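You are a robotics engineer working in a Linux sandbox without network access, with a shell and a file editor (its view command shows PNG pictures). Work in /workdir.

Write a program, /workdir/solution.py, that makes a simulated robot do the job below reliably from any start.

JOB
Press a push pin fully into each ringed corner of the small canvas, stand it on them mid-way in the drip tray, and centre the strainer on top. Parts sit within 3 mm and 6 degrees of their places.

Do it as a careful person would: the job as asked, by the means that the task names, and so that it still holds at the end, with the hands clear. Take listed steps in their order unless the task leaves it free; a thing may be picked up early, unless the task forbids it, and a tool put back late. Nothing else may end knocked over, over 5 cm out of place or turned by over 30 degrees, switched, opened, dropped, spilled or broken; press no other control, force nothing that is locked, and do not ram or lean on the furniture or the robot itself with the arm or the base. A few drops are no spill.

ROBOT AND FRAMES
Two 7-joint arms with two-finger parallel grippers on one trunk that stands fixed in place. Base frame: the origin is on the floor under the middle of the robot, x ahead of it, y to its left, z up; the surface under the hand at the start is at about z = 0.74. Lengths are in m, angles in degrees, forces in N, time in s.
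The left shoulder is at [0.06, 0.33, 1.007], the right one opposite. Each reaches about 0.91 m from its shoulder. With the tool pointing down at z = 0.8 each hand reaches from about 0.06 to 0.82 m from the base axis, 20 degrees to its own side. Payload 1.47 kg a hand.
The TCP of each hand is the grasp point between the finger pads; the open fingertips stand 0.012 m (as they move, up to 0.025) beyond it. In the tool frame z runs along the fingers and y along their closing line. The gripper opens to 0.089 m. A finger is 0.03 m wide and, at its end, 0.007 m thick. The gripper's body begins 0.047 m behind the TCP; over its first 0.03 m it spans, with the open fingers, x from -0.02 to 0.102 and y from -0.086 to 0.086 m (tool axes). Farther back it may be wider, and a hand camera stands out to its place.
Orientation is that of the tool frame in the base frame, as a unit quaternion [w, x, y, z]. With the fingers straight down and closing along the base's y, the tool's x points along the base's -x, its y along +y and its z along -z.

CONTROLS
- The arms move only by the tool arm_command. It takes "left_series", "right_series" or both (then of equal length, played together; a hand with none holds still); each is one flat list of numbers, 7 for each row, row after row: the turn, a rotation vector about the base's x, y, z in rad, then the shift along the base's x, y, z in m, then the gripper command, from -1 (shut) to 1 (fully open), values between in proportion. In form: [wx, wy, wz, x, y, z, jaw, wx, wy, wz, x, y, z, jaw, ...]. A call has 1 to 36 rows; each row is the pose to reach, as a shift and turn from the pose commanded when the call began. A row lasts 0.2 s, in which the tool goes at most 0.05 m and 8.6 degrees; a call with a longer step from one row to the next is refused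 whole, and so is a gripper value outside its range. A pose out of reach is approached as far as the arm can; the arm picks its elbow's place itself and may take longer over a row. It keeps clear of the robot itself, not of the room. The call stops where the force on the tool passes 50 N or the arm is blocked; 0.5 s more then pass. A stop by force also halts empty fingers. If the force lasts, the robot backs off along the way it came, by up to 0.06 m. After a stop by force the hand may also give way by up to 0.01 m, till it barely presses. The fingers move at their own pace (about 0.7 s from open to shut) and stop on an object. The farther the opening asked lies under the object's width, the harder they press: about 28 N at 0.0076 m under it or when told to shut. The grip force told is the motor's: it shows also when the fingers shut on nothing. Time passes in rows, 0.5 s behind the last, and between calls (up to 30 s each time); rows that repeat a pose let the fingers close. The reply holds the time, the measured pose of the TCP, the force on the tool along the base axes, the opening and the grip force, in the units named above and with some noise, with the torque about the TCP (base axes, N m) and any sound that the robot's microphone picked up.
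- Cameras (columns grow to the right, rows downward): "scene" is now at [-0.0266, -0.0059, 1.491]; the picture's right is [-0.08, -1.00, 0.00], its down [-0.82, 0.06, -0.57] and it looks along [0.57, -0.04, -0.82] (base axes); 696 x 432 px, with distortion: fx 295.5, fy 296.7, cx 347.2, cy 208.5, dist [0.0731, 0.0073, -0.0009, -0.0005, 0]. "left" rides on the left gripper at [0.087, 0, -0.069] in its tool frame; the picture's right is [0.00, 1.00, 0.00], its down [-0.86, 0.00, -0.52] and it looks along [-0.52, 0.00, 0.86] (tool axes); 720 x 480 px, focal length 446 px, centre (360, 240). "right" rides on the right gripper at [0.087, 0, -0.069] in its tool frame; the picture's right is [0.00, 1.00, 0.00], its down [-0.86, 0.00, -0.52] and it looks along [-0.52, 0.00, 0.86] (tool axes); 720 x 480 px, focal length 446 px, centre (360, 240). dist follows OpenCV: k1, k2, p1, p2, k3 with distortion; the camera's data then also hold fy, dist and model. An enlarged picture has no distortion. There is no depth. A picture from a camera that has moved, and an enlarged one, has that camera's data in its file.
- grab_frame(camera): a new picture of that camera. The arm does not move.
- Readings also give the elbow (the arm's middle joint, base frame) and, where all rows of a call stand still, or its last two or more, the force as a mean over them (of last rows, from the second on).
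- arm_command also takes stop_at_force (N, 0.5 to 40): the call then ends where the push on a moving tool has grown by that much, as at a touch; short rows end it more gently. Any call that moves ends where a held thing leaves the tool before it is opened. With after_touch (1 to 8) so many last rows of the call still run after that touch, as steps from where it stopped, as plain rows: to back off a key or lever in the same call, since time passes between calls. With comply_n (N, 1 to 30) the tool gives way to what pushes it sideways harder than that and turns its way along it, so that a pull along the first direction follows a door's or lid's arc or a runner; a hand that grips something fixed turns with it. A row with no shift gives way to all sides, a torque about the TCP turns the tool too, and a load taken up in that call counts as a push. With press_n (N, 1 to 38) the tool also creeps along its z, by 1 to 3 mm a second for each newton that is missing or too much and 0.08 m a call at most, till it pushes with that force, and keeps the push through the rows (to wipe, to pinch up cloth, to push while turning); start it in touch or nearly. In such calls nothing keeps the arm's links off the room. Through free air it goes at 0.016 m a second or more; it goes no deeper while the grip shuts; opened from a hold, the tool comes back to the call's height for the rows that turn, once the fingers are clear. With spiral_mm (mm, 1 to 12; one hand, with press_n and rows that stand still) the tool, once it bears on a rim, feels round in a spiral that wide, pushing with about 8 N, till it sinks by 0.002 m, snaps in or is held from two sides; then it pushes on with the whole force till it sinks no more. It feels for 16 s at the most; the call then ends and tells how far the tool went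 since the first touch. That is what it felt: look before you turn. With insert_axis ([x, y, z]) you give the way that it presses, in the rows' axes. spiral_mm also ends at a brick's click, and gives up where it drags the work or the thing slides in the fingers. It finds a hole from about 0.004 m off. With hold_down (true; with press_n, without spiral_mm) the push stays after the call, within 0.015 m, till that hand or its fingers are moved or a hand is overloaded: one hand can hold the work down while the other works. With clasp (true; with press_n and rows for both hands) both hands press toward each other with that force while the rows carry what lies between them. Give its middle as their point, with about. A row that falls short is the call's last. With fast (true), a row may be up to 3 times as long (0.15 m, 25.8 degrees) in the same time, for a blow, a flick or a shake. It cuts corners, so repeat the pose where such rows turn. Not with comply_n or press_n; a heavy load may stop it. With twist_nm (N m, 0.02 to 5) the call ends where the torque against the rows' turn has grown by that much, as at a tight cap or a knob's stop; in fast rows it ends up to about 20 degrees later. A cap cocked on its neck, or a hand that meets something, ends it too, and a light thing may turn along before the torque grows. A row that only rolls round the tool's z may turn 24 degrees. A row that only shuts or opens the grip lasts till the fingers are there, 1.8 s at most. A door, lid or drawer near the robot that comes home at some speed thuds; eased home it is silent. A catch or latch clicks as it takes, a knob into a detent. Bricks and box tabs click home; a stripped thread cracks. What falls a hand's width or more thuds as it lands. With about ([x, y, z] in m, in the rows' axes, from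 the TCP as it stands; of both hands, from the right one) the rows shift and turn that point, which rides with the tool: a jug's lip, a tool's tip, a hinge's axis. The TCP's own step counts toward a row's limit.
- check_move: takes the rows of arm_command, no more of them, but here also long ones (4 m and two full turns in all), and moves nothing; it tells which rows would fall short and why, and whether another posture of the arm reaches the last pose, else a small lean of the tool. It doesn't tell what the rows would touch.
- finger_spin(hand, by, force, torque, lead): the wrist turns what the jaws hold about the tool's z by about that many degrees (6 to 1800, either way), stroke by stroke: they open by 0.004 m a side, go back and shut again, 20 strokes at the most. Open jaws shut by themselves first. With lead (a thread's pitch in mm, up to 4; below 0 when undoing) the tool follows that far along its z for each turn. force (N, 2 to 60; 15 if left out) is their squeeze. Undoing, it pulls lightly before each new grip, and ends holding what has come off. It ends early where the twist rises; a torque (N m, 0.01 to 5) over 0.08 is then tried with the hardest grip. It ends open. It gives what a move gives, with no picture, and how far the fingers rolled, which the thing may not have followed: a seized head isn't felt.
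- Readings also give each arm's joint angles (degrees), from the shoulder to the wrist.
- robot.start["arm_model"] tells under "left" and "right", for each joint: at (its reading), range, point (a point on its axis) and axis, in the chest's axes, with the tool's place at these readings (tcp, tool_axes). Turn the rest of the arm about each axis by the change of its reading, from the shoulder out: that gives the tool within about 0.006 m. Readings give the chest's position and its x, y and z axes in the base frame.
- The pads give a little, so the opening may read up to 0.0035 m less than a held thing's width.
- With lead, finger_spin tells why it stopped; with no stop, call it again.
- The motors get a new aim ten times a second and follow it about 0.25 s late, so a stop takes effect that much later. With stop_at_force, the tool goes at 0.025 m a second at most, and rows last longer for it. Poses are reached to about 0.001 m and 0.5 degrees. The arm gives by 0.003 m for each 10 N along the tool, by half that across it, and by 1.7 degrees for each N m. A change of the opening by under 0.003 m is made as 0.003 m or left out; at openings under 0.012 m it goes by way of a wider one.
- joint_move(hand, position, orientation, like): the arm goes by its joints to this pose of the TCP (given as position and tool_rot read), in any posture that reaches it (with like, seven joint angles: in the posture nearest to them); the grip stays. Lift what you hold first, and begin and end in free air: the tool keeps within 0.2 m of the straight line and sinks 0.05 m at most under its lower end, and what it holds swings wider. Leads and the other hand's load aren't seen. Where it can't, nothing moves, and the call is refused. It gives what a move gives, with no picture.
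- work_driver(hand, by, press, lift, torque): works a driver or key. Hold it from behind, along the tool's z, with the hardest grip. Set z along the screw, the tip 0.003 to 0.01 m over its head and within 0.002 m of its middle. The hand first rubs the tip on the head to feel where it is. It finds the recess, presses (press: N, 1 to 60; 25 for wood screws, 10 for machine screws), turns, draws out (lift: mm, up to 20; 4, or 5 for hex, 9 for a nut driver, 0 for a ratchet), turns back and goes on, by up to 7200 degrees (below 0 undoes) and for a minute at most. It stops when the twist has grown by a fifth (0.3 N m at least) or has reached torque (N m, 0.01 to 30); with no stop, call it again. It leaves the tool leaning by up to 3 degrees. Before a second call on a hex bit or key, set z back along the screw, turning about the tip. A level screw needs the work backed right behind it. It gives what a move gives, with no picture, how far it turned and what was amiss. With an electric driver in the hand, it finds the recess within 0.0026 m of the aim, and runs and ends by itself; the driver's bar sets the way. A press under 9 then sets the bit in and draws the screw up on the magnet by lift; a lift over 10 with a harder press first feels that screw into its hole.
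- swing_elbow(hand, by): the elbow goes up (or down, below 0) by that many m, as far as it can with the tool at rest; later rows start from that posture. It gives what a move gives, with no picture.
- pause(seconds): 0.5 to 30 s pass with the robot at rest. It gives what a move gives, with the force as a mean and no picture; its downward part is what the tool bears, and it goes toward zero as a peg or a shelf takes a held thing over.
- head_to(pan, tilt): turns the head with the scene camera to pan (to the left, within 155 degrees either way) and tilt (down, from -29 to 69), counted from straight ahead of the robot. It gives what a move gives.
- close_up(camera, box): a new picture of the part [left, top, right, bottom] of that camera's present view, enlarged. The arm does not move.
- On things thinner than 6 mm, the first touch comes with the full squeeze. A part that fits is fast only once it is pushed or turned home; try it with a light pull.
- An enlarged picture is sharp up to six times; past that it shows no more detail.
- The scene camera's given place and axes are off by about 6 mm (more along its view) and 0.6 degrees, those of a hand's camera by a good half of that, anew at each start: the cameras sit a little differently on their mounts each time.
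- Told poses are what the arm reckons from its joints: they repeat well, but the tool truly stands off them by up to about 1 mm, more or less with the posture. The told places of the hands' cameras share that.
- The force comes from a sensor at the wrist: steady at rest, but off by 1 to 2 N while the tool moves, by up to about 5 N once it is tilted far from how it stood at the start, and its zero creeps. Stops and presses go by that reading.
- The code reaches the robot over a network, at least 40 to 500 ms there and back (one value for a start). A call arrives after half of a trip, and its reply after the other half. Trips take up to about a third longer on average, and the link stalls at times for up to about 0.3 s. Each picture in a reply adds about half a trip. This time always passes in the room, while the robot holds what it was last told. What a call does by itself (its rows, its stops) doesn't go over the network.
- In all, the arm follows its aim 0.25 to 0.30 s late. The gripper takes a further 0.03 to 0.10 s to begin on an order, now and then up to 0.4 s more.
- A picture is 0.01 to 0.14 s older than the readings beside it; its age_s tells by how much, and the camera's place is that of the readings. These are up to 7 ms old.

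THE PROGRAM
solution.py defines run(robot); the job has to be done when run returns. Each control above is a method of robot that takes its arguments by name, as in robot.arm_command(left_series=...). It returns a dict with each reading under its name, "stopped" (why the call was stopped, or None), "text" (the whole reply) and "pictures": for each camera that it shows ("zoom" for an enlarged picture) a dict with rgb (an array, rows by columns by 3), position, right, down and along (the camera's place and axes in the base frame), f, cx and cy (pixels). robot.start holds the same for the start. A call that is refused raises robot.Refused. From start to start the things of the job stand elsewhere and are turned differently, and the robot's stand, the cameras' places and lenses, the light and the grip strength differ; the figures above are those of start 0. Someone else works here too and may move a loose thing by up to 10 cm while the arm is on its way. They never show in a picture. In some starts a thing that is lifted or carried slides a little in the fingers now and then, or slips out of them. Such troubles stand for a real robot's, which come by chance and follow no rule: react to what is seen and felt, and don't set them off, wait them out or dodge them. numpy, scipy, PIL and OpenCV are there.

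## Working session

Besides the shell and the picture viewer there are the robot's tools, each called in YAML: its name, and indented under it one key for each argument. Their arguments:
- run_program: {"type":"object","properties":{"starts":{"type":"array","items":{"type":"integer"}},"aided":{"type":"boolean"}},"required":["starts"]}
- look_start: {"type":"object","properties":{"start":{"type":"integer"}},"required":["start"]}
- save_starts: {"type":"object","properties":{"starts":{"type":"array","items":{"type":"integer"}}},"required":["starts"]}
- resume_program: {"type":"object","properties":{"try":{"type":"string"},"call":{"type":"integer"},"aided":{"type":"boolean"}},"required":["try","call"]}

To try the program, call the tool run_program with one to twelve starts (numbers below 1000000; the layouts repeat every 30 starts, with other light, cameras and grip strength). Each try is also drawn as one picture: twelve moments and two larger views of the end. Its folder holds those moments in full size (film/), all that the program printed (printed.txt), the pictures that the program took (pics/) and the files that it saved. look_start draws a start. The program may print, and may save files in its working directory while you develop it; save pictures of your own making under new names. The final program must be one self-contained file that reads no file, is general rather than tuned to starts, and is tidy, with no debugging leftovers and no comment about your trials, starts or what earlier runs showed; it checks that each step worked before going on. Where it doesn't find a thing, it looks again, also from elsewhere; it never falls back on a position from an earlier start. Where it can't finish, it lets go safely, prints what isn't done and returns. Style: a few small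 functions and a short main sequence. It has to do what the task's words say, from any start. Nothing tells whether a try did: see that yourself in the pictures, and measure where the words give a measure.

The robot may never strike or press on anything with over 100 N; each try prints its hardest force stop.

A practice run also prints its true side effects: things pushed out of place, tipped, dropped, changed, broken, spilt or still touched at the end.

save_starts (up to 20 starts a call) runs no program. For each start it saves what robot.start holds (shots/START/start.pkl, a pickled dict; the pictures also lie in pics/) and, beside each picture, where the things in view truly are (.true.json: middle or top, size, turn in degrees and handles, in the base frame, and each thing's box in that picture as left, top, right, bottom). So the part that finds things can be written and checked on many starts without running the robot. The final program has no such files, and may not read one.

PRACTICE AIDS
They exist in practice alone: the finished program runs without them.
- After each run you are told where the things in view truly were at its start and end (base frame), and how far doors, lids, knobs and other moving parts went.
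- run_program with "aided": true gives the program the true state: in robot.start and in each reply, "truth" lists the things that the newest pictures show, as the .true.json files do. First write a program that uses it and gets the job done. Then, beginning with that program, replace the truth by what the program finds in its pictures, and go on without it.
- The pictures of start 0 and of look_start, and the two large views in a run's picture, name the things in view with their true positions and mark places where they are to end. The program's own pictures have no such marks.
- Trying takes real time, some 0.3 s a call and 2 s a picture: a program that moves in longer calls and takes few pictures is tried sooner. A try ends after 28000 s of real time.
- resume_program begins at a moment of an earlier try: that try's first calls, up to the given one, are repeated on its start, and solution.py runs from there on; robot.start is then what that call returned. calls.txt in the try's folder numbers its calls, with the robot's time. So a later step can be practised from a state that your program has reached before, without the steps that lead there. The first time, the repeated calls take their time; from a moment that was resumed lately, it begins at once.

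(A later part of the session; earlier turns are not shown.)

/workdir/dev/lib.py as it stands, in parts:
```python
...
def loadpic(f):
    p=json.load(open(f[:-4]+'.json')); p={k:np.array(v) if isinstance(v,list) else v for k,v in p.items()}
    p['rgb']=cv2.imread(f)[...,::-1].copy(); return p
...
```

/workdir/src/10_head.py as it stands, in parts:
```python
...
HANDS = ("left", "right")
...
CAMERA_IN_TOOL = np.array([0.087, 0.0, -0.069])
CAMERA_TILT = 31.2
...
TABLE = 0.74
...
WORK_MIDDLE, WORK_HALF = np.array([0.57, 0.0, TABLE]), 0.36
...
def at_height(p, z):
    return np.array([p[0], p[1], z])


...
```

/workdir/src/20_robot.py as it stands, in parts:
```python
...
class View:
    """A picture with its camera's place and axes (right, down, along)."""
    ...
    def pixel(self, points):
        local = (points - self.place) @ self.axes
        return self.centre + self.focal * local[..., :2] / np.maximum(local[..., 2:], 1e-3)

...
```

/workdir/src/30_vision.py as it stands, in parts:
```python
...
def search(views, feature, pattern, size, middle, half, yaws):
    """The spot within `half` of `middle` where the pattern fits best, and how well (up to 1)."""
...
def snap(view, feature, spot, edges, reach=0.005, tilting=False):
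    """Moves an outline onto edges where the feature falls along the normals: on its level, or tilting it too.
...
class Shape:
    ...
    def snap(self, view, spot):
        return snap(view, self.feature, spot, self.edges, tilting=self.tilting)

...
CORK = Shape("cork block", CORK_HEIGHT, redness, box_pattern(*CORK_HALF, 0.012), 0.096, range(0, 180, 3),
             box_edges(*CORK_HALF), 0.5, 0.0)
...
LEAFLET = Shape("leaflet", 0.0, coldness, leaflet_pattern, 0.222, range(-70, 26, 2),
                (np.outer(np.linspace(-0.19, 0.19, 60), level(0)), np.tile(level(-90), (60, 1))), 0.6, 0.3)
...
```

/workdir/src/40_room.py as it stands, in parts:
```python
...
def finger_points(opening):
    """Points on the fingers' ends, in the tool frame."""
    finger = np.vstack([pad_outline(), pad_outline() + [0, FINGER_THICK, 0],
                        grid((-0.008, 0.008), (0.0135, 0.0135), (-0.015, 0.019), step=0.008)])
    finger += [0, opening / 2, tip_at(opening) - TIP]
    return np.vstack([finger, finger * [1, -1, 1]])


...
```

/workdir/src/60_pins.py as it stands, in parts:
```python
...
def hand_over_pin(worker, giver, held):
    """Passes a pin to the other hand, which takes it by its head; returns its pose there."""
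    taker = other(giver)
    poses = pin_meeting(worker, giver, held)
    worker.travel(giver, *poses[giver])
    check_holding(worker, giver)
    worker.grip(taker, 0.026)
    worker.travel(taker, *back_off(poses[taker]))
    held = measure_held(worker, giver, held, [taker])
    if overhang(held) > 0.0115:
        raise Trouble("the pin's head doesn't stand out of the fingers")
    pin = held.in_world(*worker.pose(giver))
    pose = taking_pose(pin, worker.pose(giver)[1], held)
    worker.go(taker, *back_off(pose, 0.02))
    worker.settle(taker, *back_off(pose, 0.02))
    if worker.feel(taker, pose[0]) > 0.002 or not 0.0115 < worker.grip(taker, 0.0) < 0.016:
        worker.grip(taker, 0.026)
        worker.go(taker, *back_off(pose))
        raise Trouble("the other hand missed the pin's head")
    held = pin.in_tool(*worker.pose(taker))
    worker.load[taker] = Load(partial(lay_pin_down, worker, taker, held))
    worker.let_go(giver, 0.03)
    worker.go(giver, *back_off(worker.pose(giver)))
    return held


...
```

```bash
cd /workdir && grep -v -E "press|top |survey" runs/040_start3/log.txt | cut -c1-200 | head -70
```

```text
[31 70s r71] checkpoint ready
[40 86s r106] loose [[0.654, 0.058, 0.75], [0.57, -0.083, 0.75], [0.381, 0.21, 0.75], [0.553, 0.054, 0.75], [0.462, 0.201, 0.75]]
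[51 116s r125] grasp right collar 15.8 Pin([562.5 -88.5 747.5],[-0.83 -0.56  0.03]) 0
[57 128s r130] TROUBLE a pin is no longer where it was
[79 173s r175] loose [[0.554, 0.055, 0.75], [0.381, 0.21, 0.75], [0.463, 0.201, 0.75], [0.602, -0.034, 0.75], [0.655, 0.059, 0.75]]
[84 189s r183] grasp left collar 15.8 Pin([560.9  58.3 751.5],[1.   0.05 0.03]) 0
[103 218s r205] held left Pin([-5.8  0.4 16.1],[ 1.   -0.01 -0.01]) 0.55 err [ 1.2  3.4 -1.3] dtilt 0.5
[116 240s r221] held right Pin([ 0.7 -0.8 35.8],[-0.01 -0.    1.  ]) 0.66 err [-0.7  1.6 -1. ] dtilt -0.6
[174 325s r275] grasp left collar 15.8 Pin([371.9 215.7 747.5],[-0.85  0.53  0.03]) 0
[194 358s r298] held left Pin([-5.1  0.1 16.7],[ 1.    0.05 -0.03]) 0.55 err [ 0.3  3.4 -2.1] dtilt 1.8
[207 381s r315] held right Pin([ 1.  -0.7 35.6],[-0.03 -0.01  1.  ]) 0.66 err [-0.8  2.   0.7] dtilt -0.5
[242 431s r349] refresh Spot([607.2 101.5],0.4) Spot([377.6  -4.5],-0.1) Spot([383.1 147.8],0.3) [([0.605, 0.102, 0.747], 0, 0.0)] [([0.38, -0.005, 0.748], 0, 89.0)] [([0.385, 0.147, 0.75], 0, 0.0)]
[244 435s r352] grasp left collar 15.8 Pin([466.2 209.5 747.5],[0.46 0.89 0.03]) 0
[259 458s r378] held left Pin([-4.   0.  17.7],[ 1.   -0.01 -0.03]) 0.54 err [ 0.1  3.4 -2. ] dtilt 1.2
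[259 458s r378] TROUBLE the pin's head doesn't stand out of the fingers
[288 518s r433] loose [[0.563, 0.146, 0.75], [0.602, -0.035, 0.75], [0.655, 0.059, 0.75]]
[292 531s r442] grasp left collar 15.8 Pin([571.8 142.4 751.5],[ 0.94 -0.34  0.03]) 0
[309 558s r474] held left Pin([-5.3 -0.1 16.4],[ 1.    0.01 -0.03]) 0.52 err [-0.1  3.  -1.6] dtilt 1.3
[319 578s r493] held right Pin([ 0.9  0.1 34.5],[-0.02  0.03  1.  ]) 0.61 err [-0.1  1.8  0.3] dtilt 0.4
[351 623s r525] refresh Spot([603.9 104.3],0.3) Spot([378.6  -2.6],-1.0) Spot([388.8 142.7],0.4) [([0.605, 0.102, 0.747], 0, 0.0)] [([0.381, -0.004, 0.748], 0, 89.0)] [([0.385, 0.147, 0.75], 0, 0.0)]
[353 626s r534] grasp right body 10.0 Pin([593.5 -40.  747.5],[-0.6  -0.8   0.03]) 0
[373 661s r561] grasp left collar 15.8 Pin([552.9  67.7 751.5],[-0.62  0.78  0.03]) 0
[395 697s r586] held left Pin([-4.   0.3 17.8],[ 1.   -0.01 -0.02]) 0.55 err [ 0.8  3.3 -1.6] dtilt 0.8
[395 697s r586] TROUBLE the pin's head doesn't stand out of the fingers
[424 758s r663] loose [[0.655, 0.059, 0.75], [0.56, 0.149, 0.75]]
[436 791s r681] grasp left collar 15.8 Pin([568.5 145.2 751.5],[ 0.94 -0.34  0.03]) 0
[455 822s r702] held left Pin([ 7.7 -0.1 10.6],[-0.96 -0.05 -0.27]) 0.52 err [0.5 0.3 0.8] dtilt 0.7
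[468 846s r722] held right Pin([ 1.8 -1.1 38.8],[ 0.01 -0.02  1.  ]) 0.6 err [-0.8  2.1 -1. ] dtilt -0.3
[497 888s r750] checkpoint pins
[509 914s r775] plan left 270 (1, 0) [0.4595 0.0767 0.88  ] [ 0.   -0.71  0.71]
[512 919s r778] canvas Spot([381.6  -0.2],-0.5,z755.6,t0.2) Spot([383.1  -3.4],-0.3,z755.0,t0.3) [([0.382, -0.003, 0.748], 0, 89.0)]
[521 936s r790] peek ('right',) {'left': (26.0, [-0.2, 1.0, -1.2]), 'right': (49.9, [-0.4, 1.1, 0.3])} [([0.459, 0.071, 0.875], 45, 90.0)]
[527 946s r799] lower right Spot([601.5 101.4],180.3) 43 1
[530 952s r804] DROP 0.3 [0.4829 0.0133 0.9441]
[530 952s r804] TROUBLE dev drop
[546 983s r830] front Spot([510.4 157.3],18.8,z778.4,t0.9) [([0.51, 0.158, 0.771], 179, -72.0)]
[547 987s r835] scoop left Spot([510.4 157.3],288.8,z778.4,t0.9) 47 1
[554 1006s r844] TROUBLE the left hand doesn't hold the canvas
[570 1044s r875] front Spot([496.1 183.4],16.1,z778.1,t1.1) [([0.495, 0.184, 0.771], 179, -74.0)]
[571 1048s r878] TROUBLE the fingers can't get under the canvas
[585 1080s r903] front Spot([496.  183.6],16.1,z778.3,t1.1) [([0.495, 0.184, 0.771], 179, -74.0)]
[586 1084s r907] TROUBLE the fingers can't get under the canvas
[600 1119s r938] front Spot([496.  183.3],16.1,z778.2,t1.1) [([0.495, 0.184, 0.771], 179, -74.0)]
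[601 1122s r941] TROUBLE the fingers can't get under the canvas
[615 1157s r967] front Spot([496.1 183.8],16.1,z778.4,t1.0) [([0.495, 0.184, 0.771], 179, -74.0)]
[616 1160s r969] TROUBLE the fingers can't get under the canvas
[630 1191s r992] front Spot([495.9 183.6],16.1,z778.4,t1.1) [([0.495, 0.184, 0.771], 179, -74.0)]
[631 1195s r995] TROUBLE the fingers can't get under the canvas
[645 1228s r1018] front Spot([496.  183.6],16.1,z778.3,t1.1) [([0.495, 0.184, 0.771], 179, -74.0)]
[646 1231s r1022] TROUBLE the fingers can't get under the canvas
[660 1262s r1044] front Spot([496.2 183.7],16.1,z778.1,t1.1) [([0.495, 0.184, 0.771], 179, -74.0)]
[661 1265s r1046] TROUBLE the fingers can't get under the canvas
[675 1296s r1070] front Spot([496.1 183.4],16.1,z778.4,t1.1) [([0.495, 0.184, 0.771], 179, -74.0)]
[676 1300s r1072] TROUBLE the fingers can't get under the canvas
```

```bash
cd /workdir && cat > dev/t40.py <<'E'
import glob,re,numpy as np
for f in sorted(glob.glob('runs/0[234][0138]_start*/log.txt')):
    L=open(f).read().split('\n'); out=[]; g=None
    for l in L:
        m=re.search(r'grasp (\w+) (\w+)',l)
        if m: g=m.groups(); continue
        m=re.search(r'held (\w+) Pin\(\[(.*?)\],\[(.*?)\]\)',l)
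        if m and g and g[1]=='collar' and m.group(1)==g[0]:
            r=np.array(m.group(2).split(),float); a=np.array(m.group(3).split(),float)
            out.append(f"{g[0][0]}{r[0]*np.sign(a[0]):.1f}/{r[2]:.0f}{'+' if a[0]>0 else '-'}"); g=None
    if out: print(f.split('/')[1],' '.join(out))
E
python3 dev/t40.py
```

```text
021_start0 l-6.5/18- l-7.5/18+ r-9.7/21- r-6.6/17+
021_start1 l-8.8/19+ l-8.2/18+ r-8.5/17- r-7.7/18-
021_start11 r-9.3/18+ r-10.0/18+ l-7.5/18- l-7.9/20+
021_start3 r-6.7/17+ l-4.8/17+ r-8.7/17+ l-5.7/16+
021_start4 l-5.8/19- r-7.0/18+ l-9.5/18- r-6.7/18-
021_start5 r-7.5/17+ l-7.3/17+ r-7.0/18+ l-7.7/17+
021_start6 l-9.0/17- r-6.3/18+ l-7.5/18+ r-7.2/18+
021_start7 l-7.2/17+ l-8.5/18+ r-8.8/18+ r-8.5/18+ r-9.5/19-
023_start10 l-6.3/16+ r-7.5/17+ r-10.2/21- r-8.5/21+
023_start12 l-8.2/17- l-7.5/19- l-6.7/18+ l-8.0/18+
023_start13 l-8.7/18+ l-7.0/18- l-8.2/20+ r-10.6/20+
023_start14 l-9.0/18+ l-8.8/18+ l-8.2/19+ r-8.8/17+
023_start15 r-8.7/19+ r-7.8/18+ r-7.6/18+ r-9.2/20-
023_start16 l-8.0/18- r-7.7/18+ r-8.0/16- l-7.3/18-
023_start18 r-7.2/17+ l-7.8/17+ r-7.5/19+ l-9.7/20-
023_start2 r-7.8/18- l-6.7/17+ l-7.5/17- r-9.6/18-
023_start20 l-9.0/18+ r-7.9/18+ r-9.2/21- r-8.5/21+
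023_start22 l-10.4/20- r-8.7/21+ l-8.8/17- r-5.5/19+
023_start6 l-9.0/18+ r-7.7/18+ l-8.0/18+ r-7.3/17+
023_start8 r-7.2/17+ r-8.0/16+ l-6.3/17+ r-10.6/19-
028_start17 l-8.2/17- l-8.0/18+ l-1.6/19+ l-7.7/18-
028_start19 r-7.5/19+ l-8.0/16- l-7.2/18+
028_start21 r-8.2/20+ l-9.0/18+ l-8.5/20+ r-8.3/19+
028_start23 r-8.2/18+ l-7.5/17+ l-7.0/18+ l-5.8/17+
028_start24 r-6.5/16+ l-7.7/17+ l-5.7/18+ r-7.5/20+
028_start25 l-7.7/18- l-9.0/18+ l-7.8/18+ r-8.5/22+
028_start26 r-10.3/20+ l-10.0/20+ l-9.7/19+ l-11.9/23+
028_start27 r-7.8/20+ l-7.0/17+ r-8.5/18+ r-7.3/18-
028_start28 l-7.5/18+ l-7.7/19+ l-7.2/18- l-8.4/21+ l-8.2/21+
028_start29 r-8.4/17+ l-8.5/17- l-8.0/18+ r-7.7/20+
028_start8 r-7.5/17+ l-5.2/20+ l-7.5/18+ r0.0/18-
028_start9 l-8.5/20+ r-10.0/18+ l-7.3/18+ l-8.5/18+
040_start14 l-8.3/20+ l-7.5/17- l-8.5/18+ r-8.4/19+
040_start19 r-8.5/18+ l-7.2/17+ l-8.1/18+
040_start20 l-9.5/18+ l-7.7/17- r-7.5/18+ r-7.3/18-
040_start23 r-7.8/20+ l-7.0/18- l-7.3/17+ l-8.0/18-
040_start24 r-6.0/17+ l-8.2/18+ l-8.3/18- r-7.3/19+
040_start26 r-10.7/19+ r-10.8/19+ l-7.0/18- l-6.5/18-
040_start27 r-8.9/18+ r-8.2/18+ l-7.8/19+ r-7.8/18+
040_start29 r-8.2/18+ l-7.7/17+ l-7.0/17+ r-7.8/18+
040_start3 l-5.8/16+ l-5.1/17+ l-4.0/18+ l-5.3/16+ l-4.0/18+ l-7.7/11-
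040_start4 l-8.0/16+ l-7.7/17+ r-8.0/18+ r-7.7/18-
040_start7 l-7.5/18+ l-8.3/18+ r-7.5/19- l-7.7/17-
040_start9 l-9.0/18+ l-8.5/18+ l-8.5/19+
```

```bash
cd /workdir && cat > dev/t41.py <<'E'
exec(open('dev/lib.py').read())
import os,re
def tiprow(p):
    g=p['rgb'].astype(np.float32).max(2)
    out=[]
    for cols in (slice(120,230),slice(490,600)):
        sub=cv2.GaussianBlur(g,None,0.8)[280:400,cols]
        dark=sub<70
        rows=np.where(dark.sum(1)>=6)[0]
        out.append(280+rows.min() if len(rows) else np.nan)
    return out
for d in sorted(glob.glob('runs/0[234][0138]_start*')):
    if not os.path.exists(d+'/ready.pkl'): continue
    r,corr,_,_=pickle.load(open(d+'/ready.pkl','rb'))
    s=[]
    for h in HANDS:
        fs=sorted(glob.glob(f'{d}/pics/0[0-3]?_{h}.png'))
        rows=np.array([tiprow(loadpic(f)) for f in fs]); row=np.nanmedian(rows[rows>281])
        tilt=np.radians(CAMERA_TILT); along=np.array([-np.sin(tilt),0,np.cos(tilt)]); right=np.array([0,1,0.]); p=loadpic(fs[0])
        v=View(dict(rgb=np.zeros(0),position=CAMERA_IN_TOOL,along=along,right=right,down=np.cross(along,right),f=p['f'],cx=p['cx'],cy=p['cy']),corr[h])
        pts=finger_points(0.0887); px=v.pixel(pts)
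        s.append(f"{h[0]} {row:.0f} pred {px[:,1].min():.1f} d_mm {(row-px[:,1].min())/p['f']*122:5.1f} t {np.round(corr[h][:3]*1e3,1)}")
    print(d[5:].ljust(12),' | '.join(s))
E
python3 dev/t41.py
```

```text
021_start0   l 312 pred 318.0 d_mm  -1.6 t [-0.   1.7 -2.3] | r 336 pred 339.5 d_mm  -1.1 t [-1.5 -1.6  4.5]
021_start1   l 327 pred 328.4 d_mm  -0.4 t [0.  0.6 4.9] | r 307 pred 307.5 d_mm  -0.1 t [-2.9  4.3  0.2]
021_start11  l 322 pred 325.1 d_mm  -0.8 t [-2.6  0.3 -1.9] | r 323 pred 327.6 d_mm  -1.3 t [-2.5 -0.8 -4.5]
021_start12  l 312 pred 315.8 d_mm  -1.0 t [ 3.2  2.1 -2.8] | r 325 pred 328.9 d_mm  -1.1 t [-0.8  0.3  3. ]
021_start3   l 310 pred 311.9 d_mm  -0.5 t [ 0.   3.4 -0.6] | r 332 pred 336.3 d_mm  -1.2 t [-0.1 -0.9  5.6]
021_start4   l 314 pred 324.8 d_mm  -3.1 t [0.8 1.  0.6] | r 348 pred 349.2 d_mm  -0.3 t [ 1.  -5.   1.4]
021_start5   l 334 pred 344.3 d_mm  -2.8 t [ 0.3 -3.7  1.7] | r 326 pred 332.2 d_mm  -1.7 t [ 3.1 -0.8  3. ]
021_start6   l 333 pred 336.2 d_mm  -0.9 t [-3.  -2.2  0.2] | r 329 pred 331.2 d_mm  -0.6 t [ 1.2 -2.2 -5.1]
021_start7   l 314 pred 314.9 d_mm  -0.2 t [-3.7  3.  -1.1] | r 314 pred 316.5 d_mm  -0.7 t [-1.1  2.8  1.1]
023_start10  l 322 pred 326.3 d_mm  -1.0 t [2.1 0.2 0.3] | r 320 pred 324.2 d_mm  -1.0 t [1.6 1.  0.3]
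023_start12  l 312 pred 316.0 d_mm  -1.0 t [ 3.2  1.9 -2.8] | r 325 pred 328.9 d_mm  -1.1 t [-0.7  0.3  3.4]
023_start13  l 343 pred 346.0 d_mm  -0.8 t [-1.3 -1.8 11.4] | r 335 pred 338.2 d_mm  -0.9 t [ 0.1 -2.3  1.6]
023_start14  l 333 pred 334.2 d_mm  -0.3 t [ 0.1 -2.  -2.5] | r 342 pred 345.6 d_mm  -1.0 t [-1.7 -3.2  3. ]
023_start15  l 318 pred 321.4 d_mm  -0.9 t [0.6 2.7 8.9] | r 323 pred 328.3 d_mm  -1.4 t [-3.4 -0.3 -2. ]
023_start16  l 333 pred 336.7 d_mm  -1.0 t [ 1.  -1.6  3.3] | r 341 pred 343.6 d_mm  -0.7 t [ 2.9 -3.3  4.5]
023_start18  l 324 pred 328.5 d_mm  -1.2 t [-1.8 -0.4 -1. ] | r 326 pred 328.7 d_mm  -0.7 t [-0.3 -1.4 -4.2]
023_start2   l 328 pred 329.4 d_mm  -0.2 t [ 0.8 -0.3  1.7] | r 321 pred 327.7 d_mm  -1.8 t [0.6 1.5 7.2]
023_start20  l 325 pred 331.1 d_mm  -1.7 t [2.4 0.7 6.4] | r 339 pred 340.0 d_mm  -0.3 t [-1.8 -3.5 -2.9]
023_start22  l 318 pred 321.8 d_mm  -1.0 t [1.1 2.1 6.4] | r 304 pred 305.6 d_mm  -0.6 t [-1.1  4.2 -6.2]
023_start6   l 333 pred 336.0 d_mm  -0.8 t [-3.1 -2.2 -0. ] | r 329 pred 331.6 d_mm  -0.7 t [ 0.9 -2.2 -4.9]
023_start8   l 316 pred 319.6 d_mm  -1.0 t [-1.9  0.6 -8.3] | r 331 pred 332.2 d_mm  -0.3 t [-1.2 -1.3  0.2]
028_start17  l 307 pred 309.1 d_mm  -0.6 t [-1.1  4.1 -1.4] | r 311 pred 313.5 d_mm  -0.7 t [0.6 3.3 0.8]
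028_start19  l 330 pred 331.0 d_mm  -0.1 t [-1.7 -0.7  1.5] | r 325 pred 327.5 d_mm  -0.7 t [ 1.9 -0.9 -3.5]
028_start21  l 322 pred 327.1 d_mm  -1.5 t [1.1 0.6 2.4] | r 317 pred 317.4 d_mm  -0.1 t [-2.9  0.7 -7.5]
028_start23  l 317 pred 319.9 d_mm  -0.8 t [1.2 1.8 0.3] | r 325 pred 331.0 d_mm  -1.6 t [2.  0.4 5.1]
028_start24  l 333 pred 338.3 d_mm  -1.5 t [-0.4 -2.5  0.3] | r 306 pred 307.3 d_mm  -0.4 t [-4.5  4.6  2.2]
028_start25  l 317 pred 321.2 d_mm  -1.1 t [-4.4  1.5 -0.1] | r 319 pred 322.4 d_mm  -0.9 t [ 2.4  1.  -1.2]
028_start26  l 322 pred 326.1 d_mm  -1.1 t [-2.6 -0.9 -6.8] | r 339 pred 342.6 d_mm  -1.0 t [-3.4 -5.2 -9.2]
028_start27  l 325 pred 328.2 d_mm  -0.9 t [-3.4 -0.3 -0.3] | r 312 pred 316.6 d_mm  -1.3 t [-5.7  2.4  0.3]
028_start28  l 323 pred 326.9 d_mm  -1.1 t [-2.6 -0.1 -3.9] | r 335 pred 337.4 d_mm  -0.7 t [ 0.1 -0.2  9. ]
028_start29  l 343 pred 344.9 d_mm  -0.5 t [-2.2 -2.3  9. ] | r 331 pred 334.0 d_mm  -0.8 t [-1.6 -1.1  1.9]
028_start8   l 316 pred 319.6 d_mm  -1.0 t [-1.9  0.7 -7.6] | r 331 pred 332.3 d_mm  -0.4 t [-1.  -1.4  0.2]
028_start9   l 324 pred 326.8 d_mm  -0.8 t [-0.4 -1.4 -9.8] | r 325 pred 327.7 d_mm  -0.7 t [-0.8 -0.   0.2]
040_start14  l 333 pred 334.4 d_mm  -0.4 t [-0.1 -2.  -2.2] | r 342 pred 345.7 d_mm  -1.0 t [-1.2 -3.3  3.1]
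040_start19  l 330 pred 331.1 d_mm  -0.2 t [-1.9 -0.9  1.5] | r 325 pred 326.9 d_mm  -0.5 t [ 1.8 -0.8 -3.8]
040_start20  l 325 pred 332.1 d_mm  -1.9 t [1.9 0.4 5.9] | r 339 pred 340.2 d_mm  -0.3 t [-1.9 -3.4 -2.6]
040_start23  l 317 pred 319.6 d_mm  -0.7 t [ 1.3  1.7 -0.1] | r 325 pred 330.4 d_mm  -1.5 t [2.3 0.5 5.3]
040_start24  l 326 pred 338.4 d_mm  -3.3 t [-0.4 -2.6  0.1] | r 306 pred 308.0 d_mm  -0.5 t [-4.4  4.4  2.2]
040_start26  l 322 pred 325.0 d_mm  -0.8 t [-2.6 -0.4 -6.7] | r 339 pred 341.7 d_mm  -0.7 t [-3.1 -4.9 -9.2]
040_start27  l 325 pred 329.1 d_mm  -1.1 t [-3.2 -0.5 -0.2] | r 312 pred 317.0 d_mm  -1.4 t [-6.   2.3  0.4]
040_start29  l 343 pred 344.5 d_mm  -0.4 t [-2.  -2.   9.4] | r 331 pred 334.5 d_mm  -1.0 t [-1.5 -1.2  1.9]
040_start3   l 310 pred 312.7 d_mm  -0.8 t [-0.1  3.2 -0.6] | r 331 pred 337.2 d_mm  -1.7 t [-0.3 -1.1  5.7]
040_start4   l 313 pred 323.3 d_mm  -2.8 t [1.  1.1 0.2] | r 348 pred 349.2 d_mm  -0.3 t [ 1.2 -5.1  1.2]
040_start7   l 314 pred 314.8 d_mm  -0.2 t [-3.7  2.9 -1.6] | r 313 pred 317.5 d_mm  -1.2 t [-0.9  2.6  1.5]
040_start9   l 324 pred 326.0 d_mm  -0.6 t [ -0.5  -1.3 -10.1] | r 325 pred 327.7 d_mm  -0.7 t [-0.9 -0.1 -0. ]
```

```bash
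cd /workdir && sed -i 's/if overhang(held) > 0.0115:/if overhang(held) > 0.013:/' src/60_pins.py && for f in runs/0{23,24,25,26,27,28,32,33,34,40}_*/log.txt; do awk -v f=$(basename $(dirname $f)) '/\] front/{fr=$0} /\] scoop/{s=$0; getline n; sub(/.*scoop /,"",s); sub(/.*\) \[/,"",fr); sub(/^\[[^\]]*\] /,"",n); print f, s, "|", fr, "|", substr(n,1,50)}' $f; done
```

```text
028_start17 left Spot([597.  -10.7],220.9,z779.5,t1.4) 37 1 | ([0.596, -0.01, 0.771], 179, 41.0)] | lower left Spot([655.7 107.1],90.1) 53 1
028_start17 left Spot([742.9 158.8],199.9,z778.5,t1.7) 37 -1 | ([0.743, 0.159, 0.771], 178, -160.0)] | lower left Spot([650.9 100.5],180.3) 37 -1
028_start19 left Spot([574.1  91.3],128.2,z778.3,t1.6) 37 1 | ([0.574, 0.09, 0.771], 179, 38.0)] | TROUBLE the fingers missed the canvas's edge
028_start19 left Spot([574.1  91.3],218.2,z778.1,t1.5) 37 -1 | ([0.574, 0.09, 0.771], 179, 38.0)] | lower left Spot([698.9 102.4],180.1) 37 -1
028_start21 left Spot([535.5 121.8],47.5,z775.9,t0.0) 47 1 | ([0.535, 0.121, 0.769], 180, 137.0)] | lower left Spot([674.  -42.2],225.3) 37 1
028_start21 left Spot([706.  -38.2],111.9,z785.8,t4.6) 37 1 | ([0.706, -0.037, 0.778], 175, -68.0)] | TROUBLE the left hand doesn't hold the canvas
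028_start21 left Spot([714.4 -74.5],110.7,z780.2,t0.8) 37 1 | ([0.714, -0.074, 0.773], 179, -69.0)] | lower left Spot([674.1 -41.4],225.4) 37 1
028_start25 right Spot([547.9  10. ],184.2,z778.6,t1.1) 37 1 | ([0.548, 0.011, 0.771], 179, -176.0)] | lower right Spot([602.2 102. ],180.2) 37 1
028_start26 right Spot([437.6 162.3],281.1,z778.2,t1.5) 37 -1 | ([0.437, 0.161, 0.771], 178, 11.0)] | lower right Spot([606.8  97.2],270.0) 37 -1
028_start26 right Spot([577.6 122.3],264.6,z784.6,t3.4) 37 -1 | ([0.576, 0.122, 0.778], 176, -5.0)] | lower right Spot([607.7  96.7],269.9) 37 -1
028_start28 left Spot([664.9  89.1],75.3,z780.7,t1.3) 47 1 | ([0.665, 0.089, 0.773], 179, 165.0)] | lower left Spot([701.9 107.2],90.0) 53 1
028_start29 right Spot([ 719.9 -142.9],146.1,z781.1,t0.4) 39 1 | ([0.719, -0.143, 0.773], 180, -124.0)] | lower right Spot([ 742.6 -103.1],135.2) 43 1
028_start8 right Spot([536.7 -25.4],151.4,z779.5,t1.6) 37 1 | ([0.536, -0.025, 0.771], 179, -119.0)] | lower right Spot([598.4  52. ],179.8) 37 1
033_start27 right Spot([352.1   1.3],8.6,z776.1,t23.7) 37 1 | ([0.354, 0.0, 0.769], 156, -169.0)] | heard: thud, thud, thud
040_start14 right Spot([566.2 123.2],158.6,z787.1,t6.3) 37 1 | ([0.567, 0.122, 0.779], 173, -21.0)] | TROUBLE the fingers missed the canvas's edge
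040_start14 right Spot([569.1 121.4],159.6,z786.7,t6.4) 37 1 | ([0.569, 0.12, 0.779], 173, -20.0)] | lower right Spot([ 672. -105.],134.9) 37 1
040_start19 right Spot([683.9  19.6],266.1,z780.1,t1.6) 37 -1 | ([0.684, 0.02, 0.771], 179, 86.0)] | lower right Spot([704.6  96.5],270.3) 37 -1
040_start23 right Spot([680.8 -32.9],247.3,z778.7,t1.7) 37 -1 | ([0.68, -0.033, 0.771], 178, 67.0)] | lower right Spot([704.   47.1],270.1) 37 -1
040_start26 right Spot([578.   23.8],274.4,z779.4,t1.6) 37 -1 | ([0.578, 0.025, 0.771], 178, 5.0)] | lower right Spot([607.   97.4],269.9) 37 -1
040_start27 right Spot([506.9  21.7],193.4,z786.9,t6.7) 37 1 | ([0.507, 0.022, 0.779], 174, -167.0)] | TROUBLE the right hand doesn't hold the canvas
040_start27 right Spot([541.1  44.6],201.0,z777.2,t0.4) 37 1 | ([0.541, 0.044, 0.769], 180, -159.0)] | TROUBLE the right hand doesn't hold the canvas
040_start27 right Spot([558.7  61.2],296.7,z776.8,t0.1) 45 1 | ([0.559, 0.06, 0.769], 180, -153.0)] | TROUBLE the right hand doesn't hold the canvas
040_start27 right Spot([549.5  76.1],296.9,z776.7,t0.2) 45 1 | ([0.55, 0.076, 0.769], 180, -153.0)] | TROUBLE the right hand doesn't hold the canvas
040_start27 right Spot([541.7  92. ],297.8,z776.7,t0.1) 45 1 | ([0.542, 0.091, 0.769], 180, -152.0)] | TROUBLE the fingers missed the canvas's edge
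040_start27 right Spot([541.9  92. ],297.8,z776.5,t0.1) 45 1 | ([0.542, 0.091, 0.769], 180, -152.0)] | TROUBLE the right hand doesn't hold the canvas
040_start27 right Spot([532.6 106.8],298.9,z776.6,t0.1) 43 1 | ([0.533, 0.106, 0.769], 180, -151.0)] | TROUBLE the fingers missed the canvas's edge
040_start27 right Spot([530.4 109.2],299.0,z776.4,t0.1) 41 1 | ([0.531, 0.109, 0.769], 180, -151.0)] | TROUBLE the right hand doesn't hold the canvas
040_start27 right Spot([519.1 145.2],298.9,z776.4,t0.4) 37 1 | ([0.52, 0.144, 0.769], 180, -151.0)] | TROUBLE the fingers missed the canvas's edge
040_start29 right Spot([623.1 -41. ],181.4,z779.2,t1.6) 37 1 | ([0.623, -0.041, 0.771], 178, 92.0)] | lower right Spot([ 744.4 -103.6],134.8) 37 1
040_start3 left Spot([510.4 157.3],288.8,z778.4,t0.9) 47 1 | ([0.51, 0.158, 0.771], 179, -72.0)] | TROUBLE the left hand doesn't hold the canvas
040_start7 right Spot([542.3 102.3],155.9,z778.3,t1.8) 37 1 | ([0.544, 0.102, 0.771], 178, 156.0)] | TROUBLE the fingers missed the canvas's edge
040_start7 right Spot([542.5 102.4],245.9,z778.5,t1.8) 37 -1 | ([0.544, 0.102, 0.771], 178, 156.0)] | lower right Spot([703.   97.4],269.6) 37 -1
```

```bash
cd /workdir && grep -E -B6 -A4 "TROUBLE (only|the right hand doesn't hold the strainer)" runs/040_start26/log.txt runs/040_start29/log.txt | grep -v -E "press" | cut -d/ -f3- | cut -c9-230; grep -h loose runs/040_start26/log.txt
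```

```text
[212 302s r263] grasp left body 11.9 Pin([481.6 161.8 747.5],[1.   0.03 0.03]) 0
[236 330s r282] grasp left collar 15.8 Pin([565.7 145.4 751.5],[ 0.92 -0.38  0.03]) 0
[254 357s r302] held left Pin([ 7.  -1.  18.3],[-1.    0.    0.01]) 0.6 err [ 1.5  1.2 -0.8] dtilt 0.2
[267 376s r317] held right Pin([-0.2  0.4 34.9],[-0. -0.  1.]) 0.64 err [-0.4 -1.  -0.6] dtilt 0.2
[294 404s r338] top -0.06651821051109098 [ 0.452   0.3024 -0.1   ]
[296 406s r339] TROUBLE only 3 of the four pins are in
[317 440s r376] survey Spot([367.6 -21.9],88.1) None None Spot([606.5 102.7],-0.1) Spot([669.8 -86.2],0.0) Spot([388.7 145.5],-0.1) Spot([563.9 293.3],-3.4) 7
[317 440s r378] loose [[0.561, 0.086, 0.75], [0.654, 0.06, 0.75]]
[321 454s r388] grasp left collar 15.8 Pin([550.   84.1 751.5],[-0.97 -0.25  0.03]) 0
[339 476s r409] held left Pin([ 6.5 -1.1 18.5],[-1.    0.03  0.02]) 0.61 err [ 1.6  0.9 -0.5] dtilt 0.2

[479 753s r721] nudge 1 [-0.4309  2.0978] -0.0 [0.1986 6.     0.     0.    ]
[489 769s r730] standing Spot([ 748.4 -108.4],46.5) Spot([ 748.2 -107.5],44.8) [([0.748, -0.109, 0.773], 180, 47.0)] [([0.748, -0.108, 0.747], 0, -45.0)]
[489 769s r730] checkpoint centred
[491 770s r733] standing Spot([ 748.7 -108.3],46.5) Spot([ 748.4 -107.5],44.8) [([0.748, -0.109, 0.773], 180, 47.0)] [([0.748, -0.108, 0.747], 0, -45.0)]
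[491 770s r733] strainer on top None [([0.664, -0.277, 0.757], 0, -30.0)]
[495 776s r737] strainer Spot([ 664.1 -277.4],0.0) Spot([ 665.  -276.6],0.0) 0.7833333333333333 [([0.664, -0.277, 0.757], 0, -30.0)]
[501 785s r741] TROUBLE the right hand doesn't hold the strainer
[514 802s r767] survey None Spot([ 748.8 -108.6],46.5,z782.4,t0.2) None Spot([ 748.7 -107.6],44.8) Spot([ 698.9 -332.8],0.0) Spot([617.8  84.7],134.9) Spot([824.1  98.1],-40.7) 4
[517 816s r775] standing Spot([ 748.5 -108.2],46.5) Spot([ 748.2 -107.4],44.8) [([0.748, -0.109, 0.773], 180, 47.0)] [([0.748, -0.108, 0.747], 0, -45.0)]
[517 816s r775] checkpoint centred
[519 817s r778] standing Spot([ 748.7 -108.2],46.5) Spot([ 748.4 -107.3],44.8) [([0.748, -0.109, 0.773], 180, 47.0)] [([0.748, -0.108, 0.747], 0, -45.0)]
[40 71s r90] loose [[0.523, -0.092, 0.75], [0.561, 0.087, 0.75], [0.654, 0.06, 0.75], [0.375, 0.092, 0.75], [0.474, 0.162, 0.75]]
[317 440s r378] loose [[0.561, 0.086, 0.75], [0.654, 0.06, 0.75]]
```

```bash
cd /workdir && cat > dev/t42.py <<'E'
exec(open('dev/lib.py').read())
import os,re,sys
from multiprocessing import Pool
def groups(d):
    fs=sorted(glob.glob(f'{d}/pics/*_left.png')+glob.glob(f'{d}/pics/*_right.png'),key=lambda f:int(os.path.basename(f).split('_')[0]))
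    g=[];cur=[];last=-9
    for f in fs:
        n=int(os.path.basename(f).split('_')[0]); p=json.load(open(f[:-4]+'.json'))
        if n and abs(p['position'][2]-1.22)<0.04 or n and p['position'][2]>1.15:
            if n-last>7 and cur: g.append(cur);cur=[]
            cur.append(f); last=n
    g.append(cur)
    return [x[:4] for x in g if len(x)>=4]
def job(d):
    r,corr,_,_=pickle.load(open(d+'/ready.pkl','rb')); out=[]
    for k,g in enumerate(groups(d)[:6]):
        vs=[View(loadpic(f),corr['left' if 'left' in f else 'right']*(k>0)) for f in g]
        s=''
        for sh,name in ((CORK,'cork'),(LEAFLET,'leaflet')):
            spot,score=search(vs,sh.feature,sh.pattern,sh.size,at_height(WORK_MIDDLE,TABLE+sh.height),WORK_HALF,sh.yaws)
            spot,share=max((sh.snap(v,spot) for v in vs),key=lambda f:f[1])
            s+=f" {name[0]} {np.linalg.norm((spot.place-r[name][0])[:2])*1e3:4.0f} {score:.2f} {share:.2f}"
        out.append(s)
    return d[5:].ljust(12)+' |'.join(out)
if __name__=='__main__':
    ds=[d for d in sorted(glob.glob('runs/0[24][08]_start*')) if os.path.exists(d+'/ready.pkl')]
    with Pool(4) as p:
        for l in p.imap(job,ds): print(l,flush=True)
E
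nproc; timeout 550 python3 dev/t42.py
```

```text
2
028_start17  c    0 0.79 0.42 l    0 0.92 1.00 | c    4 0.81 0.50 l    5 0.91 1.00 | c    4 0.81 0.42 l    5 0.92 1.00 | c    5 0.82 0.43 l    5 0.92 1.00 | c    5 0.78 0.38 l    6 0.92 1.00 | c    5 0.84 0.45 l    5 0.92 1.00
028_start19  c    0 0.77 0.66 l    0 0.85 0.90 | c    2 0.79 0.70 l   12 0.85 0.92 | c    2 0.77 0.70 l   10 0.84 0.92 | c    2 0.79 0.68 l   12 0.85 0.93 | c  280 0.57 0.10 l   12 0.85 0.93 | c  280 0.56 0.11 l   12 0.85 0.93
028_start21  c    0 0.73 0.75 l    0 0.92 0.88 | c    3 0.77 0.80 l    6 0.91 0.92 | c  227 0.55 0.26 l    6 0.92 0.92 | c    3 0.76 0.78 l   10 0.91 0.93 | c    3 0.77 0.77 l    5 0.91 0.93 | c   98 0.57 0.28 l   14 0.91 0.95
028_start23  c    0 0.76 0.57 l    0 0.90 0.93 | c    5 0.77 0.42 l    2 0.89 0.93 | c    0 0.76 0.68 l    2 0.89 0.93 | c    6 0.77 0.42 l    2 0.89 0.93 | c    4 0.76 0.39 l    2 0.89 0.93 | c    1 0.74 0.74 l    2 0.89 0.93
028_start24  c    0 0.82 0.56 l    0 0.89 1.00 | c    2 0.81 0.64 l    3 0.89 1.00 | c    2 0.69 0.59 l    3 0.89 1.00 | c    2 0.81 0.67 l    3 0.89 1.00 | c    2 0.81 0.66 l    3 0.89 1.00
028_start25  c    0 0.83 0.35 l    0 0.92 1.00 | c    4 0.83 0.29 l    6 0.92 1.00 | c  271 0.61 0.11 l   13 0.81 0.97 | c    6 0.83 0.31 l    6 0.92 1.00 | c    6 0.83 0.27 l    7 0.92 1.00 | c    6 0.83 0.34 l    6 0.92 1.00
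028_start26  c    0 0.70 0.12 l    0 0.92 0.98 | c    5 0.70 0.10 l    6 0.90 1.00 | c   15 0.84 0.27 l    6 0.90 1.00 | c   15 0.84 0.22 l    6 0.91 0.98 | c  275 0.55 0.07 l    6 0.91 1.00 | c   16 0.83 0.28 l    8 0.91 1.00
028_start27  c    0 0.81 0.54 l    0 0.91 1.00 | c    4 0.80 0.50 l    7 0.91 1.00 | c    1 0.58 0.69 l    5 0.90 1.00 | c    4 0.82 0.54 l    7 0.91 1.00 | c    1 0.82 0.52 l    7 0.91 1.00
028_start28  c    0 0.85 0.58 l    0 0.92 0.85 | c    8 0.84 0.45 l    7 0.90 0.87 | c    8 0.84 0.45 l    5 0.90 0.85 | c    8 0.84 0.45 l    7 0.90 0.87 | c    6 0.84 0.46 l    7 0.90 0.85 | c    7 0.78 0.23 l    5 0.90 0.87
028_start29  c    0 0.83 0.51 l    0 0.79 0.72 | c    5 0.82 0.46 l    4 0.77 0.70 | c  319 0.57 0.29 l    6 0.77 0.70 | c    5 0.83 0.50 l    6 0.77 0.70 | c    5 0.83 0.48 l    4 0.77 0.70 | c    2 0.83 0.56 l    2 0.78 0.70
028_start8   c    0 0.81 0.34 l    0 0.88 0.98 | c    3 0.81 0.41 l    6 0.90 1.00 | c    3 0.81 0.41 l    6 0.87 1.00 | c    3 0.80 0.45 l    6 0.90 1.00 | c    3 0.80 0.38 l    6 0.89 1.00 | c    3 0.80 0.47 l    6 0.89 1.00
028_start9   c    0 0.85 0.36 l    0 0.94 0.93 | c    5 0.84 0.41 l    6 0.91 0.95 | c    3 0.85 0.34 l    5 0.91 0.95 | c    5 0.83 0.47 l    5 0.91 0.95 | c    6 0.84 0.36 l    4 0.90 0.95
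040_start14  c    0 0.68 0.62 l    0 0.93 1.00 | c    6 0.69 0.68 l    3 0.93 1.00 | c    2 0.82 0.59 l    3 0.94 1.00 | c  211 0.64 0.21 l   92 0.87 0.82 | c  211 0.64 0.23 l   92 0.85 0.82 | c   11 0.82 0.72 l    4 0.93 1.00
040_start19  c    0 0.79 0.67 l    0 0.85 0.90 | c    3 0.75 0.70 l    2 0.84 0.90 | c    2 0.76 0.70 l    2 0.84 0.90 | c    2 0.78 0.65 l   12 0.85 0.92 | c    2 0.78 0.71 l   12 0.85 0.92
040_start20  c    0 0.82 0.64 l    0 0.83 0.98 | c    4 0.81 0.66 l   17 0.88 1.00 | c    4 0.82 0.69 l   18 0.89 1.00 | c    8 0.82 0.68 l   20 0.89 1.00
040_start23  c    0 0.77 0.52 l    0 0.89 0.93 | c    0 0.77 0.69 l    4 0.89 0.93 | c    0 0.77 0.61 l    4 0.89 0.93 | c    0 0.78 0.64 l    4 0.89 0.93 | c    0 0.78 0.61 l    4 0.89 0.93
040_start24  c    0 0.83 0.61 l    0 0.89 1.00 | c    6 0.82 0.72 l    3 0.89 1.00 | c    5 0.82 0.62 l    0 0.89 1.00 | c    4 0.82 0.62 l    0 0.89 1.00 | c    4 0.83 0.62 l    0 0.89 1.00 | c    4 0.82 0.64 l    0 0.89 1.00
040_start26  c    0 0.70 0.12 l    0 0.92 0.98 | c    5 0.71 0.11 l    7 0.90 0.98 | c   14 0.84 0.22 l    7 0.90 1.00 | c   14 0.83 0.27 l    7 0.91 1.00 | c   15 0.85 0.24 l    7 0.90 1.00 | c   15 0.84 0.21 l    7 0.91 0.98
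040_start27  c    0 0.81 0.51 l    0 0.91 1.00 | c    4 0.82 0.52 l    6 0.91 1.00 | c    4 0.82 0.52 l    6 0.91 1.00 | c   85 0.58 0.26 l    3 0.91 1.00 | c  277 0.55 0.35 l    6 0.91 1.00 | c  276 0.56 0.39 l    3 0.91 1.00
040_start29  c    0 0.83 0.53 l    0 0.79 0.70 | c    4 0.83 0.48 l    5 0.77 0.68 | c    3 0.83 0.51 l    4 0.78 0.70 | c    4 0.81 0.46 l    5 0.77 0.70 | c   18 0.69 0.42 l    6 0.78 0.70 | c   11 0.82 0.46 l    7 0.77 0.68
040_start3   c    0 0.83 0.42 l    0 0.90 1.00 | c    5 0.83 0.40 l    5 0.91 1.00 | c    5 0.83 0.23 l    5 0.90 1.00 | c    5 0.83 0.42 l    4 0.90 1.00 | c    4 0.83 0.41 l    5 0.91 1.00 | c    4 0.83 0.16 l    5 0.91 1.00
040_start4   c    0 0.82 0.64 l    0 0.92 0.93 | c    2 0.82 0.57 l    6 0.92 0.90 | c    2 0.82 0.67 l    4 0.92 0.93 | c    4 0.81 0.70 l    2 0.92 0.93 | c  281 0.57 0.26 l    4 0.92 0.93 | c  281 0.57 0.25 l    3 0.92 0.93
040_start7   c    0 0.83 0.65 l    0 0.89 1.00 | c    8 0.82 0.67 l   12 0.89 1.00 | c    8 0.82 0.60 l   12 0.89 1.00 | c    8 0.82 0.65 l   12 0.88 1.00 | c  274 0.55 0.12 l   12 0.89 0.98 | c  275 0.55 0.12 l   12 0.89 1.00
040_start9   c    0 0.85 0.38 l    0 0.93 0.93 | c    6 0.84 0.41 l    5 0.91 0.97 | c    5 0.84 0.48 l    5 0.90 0.95 | c    6 0.84 0.38 l    5 0.91 0.95
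```

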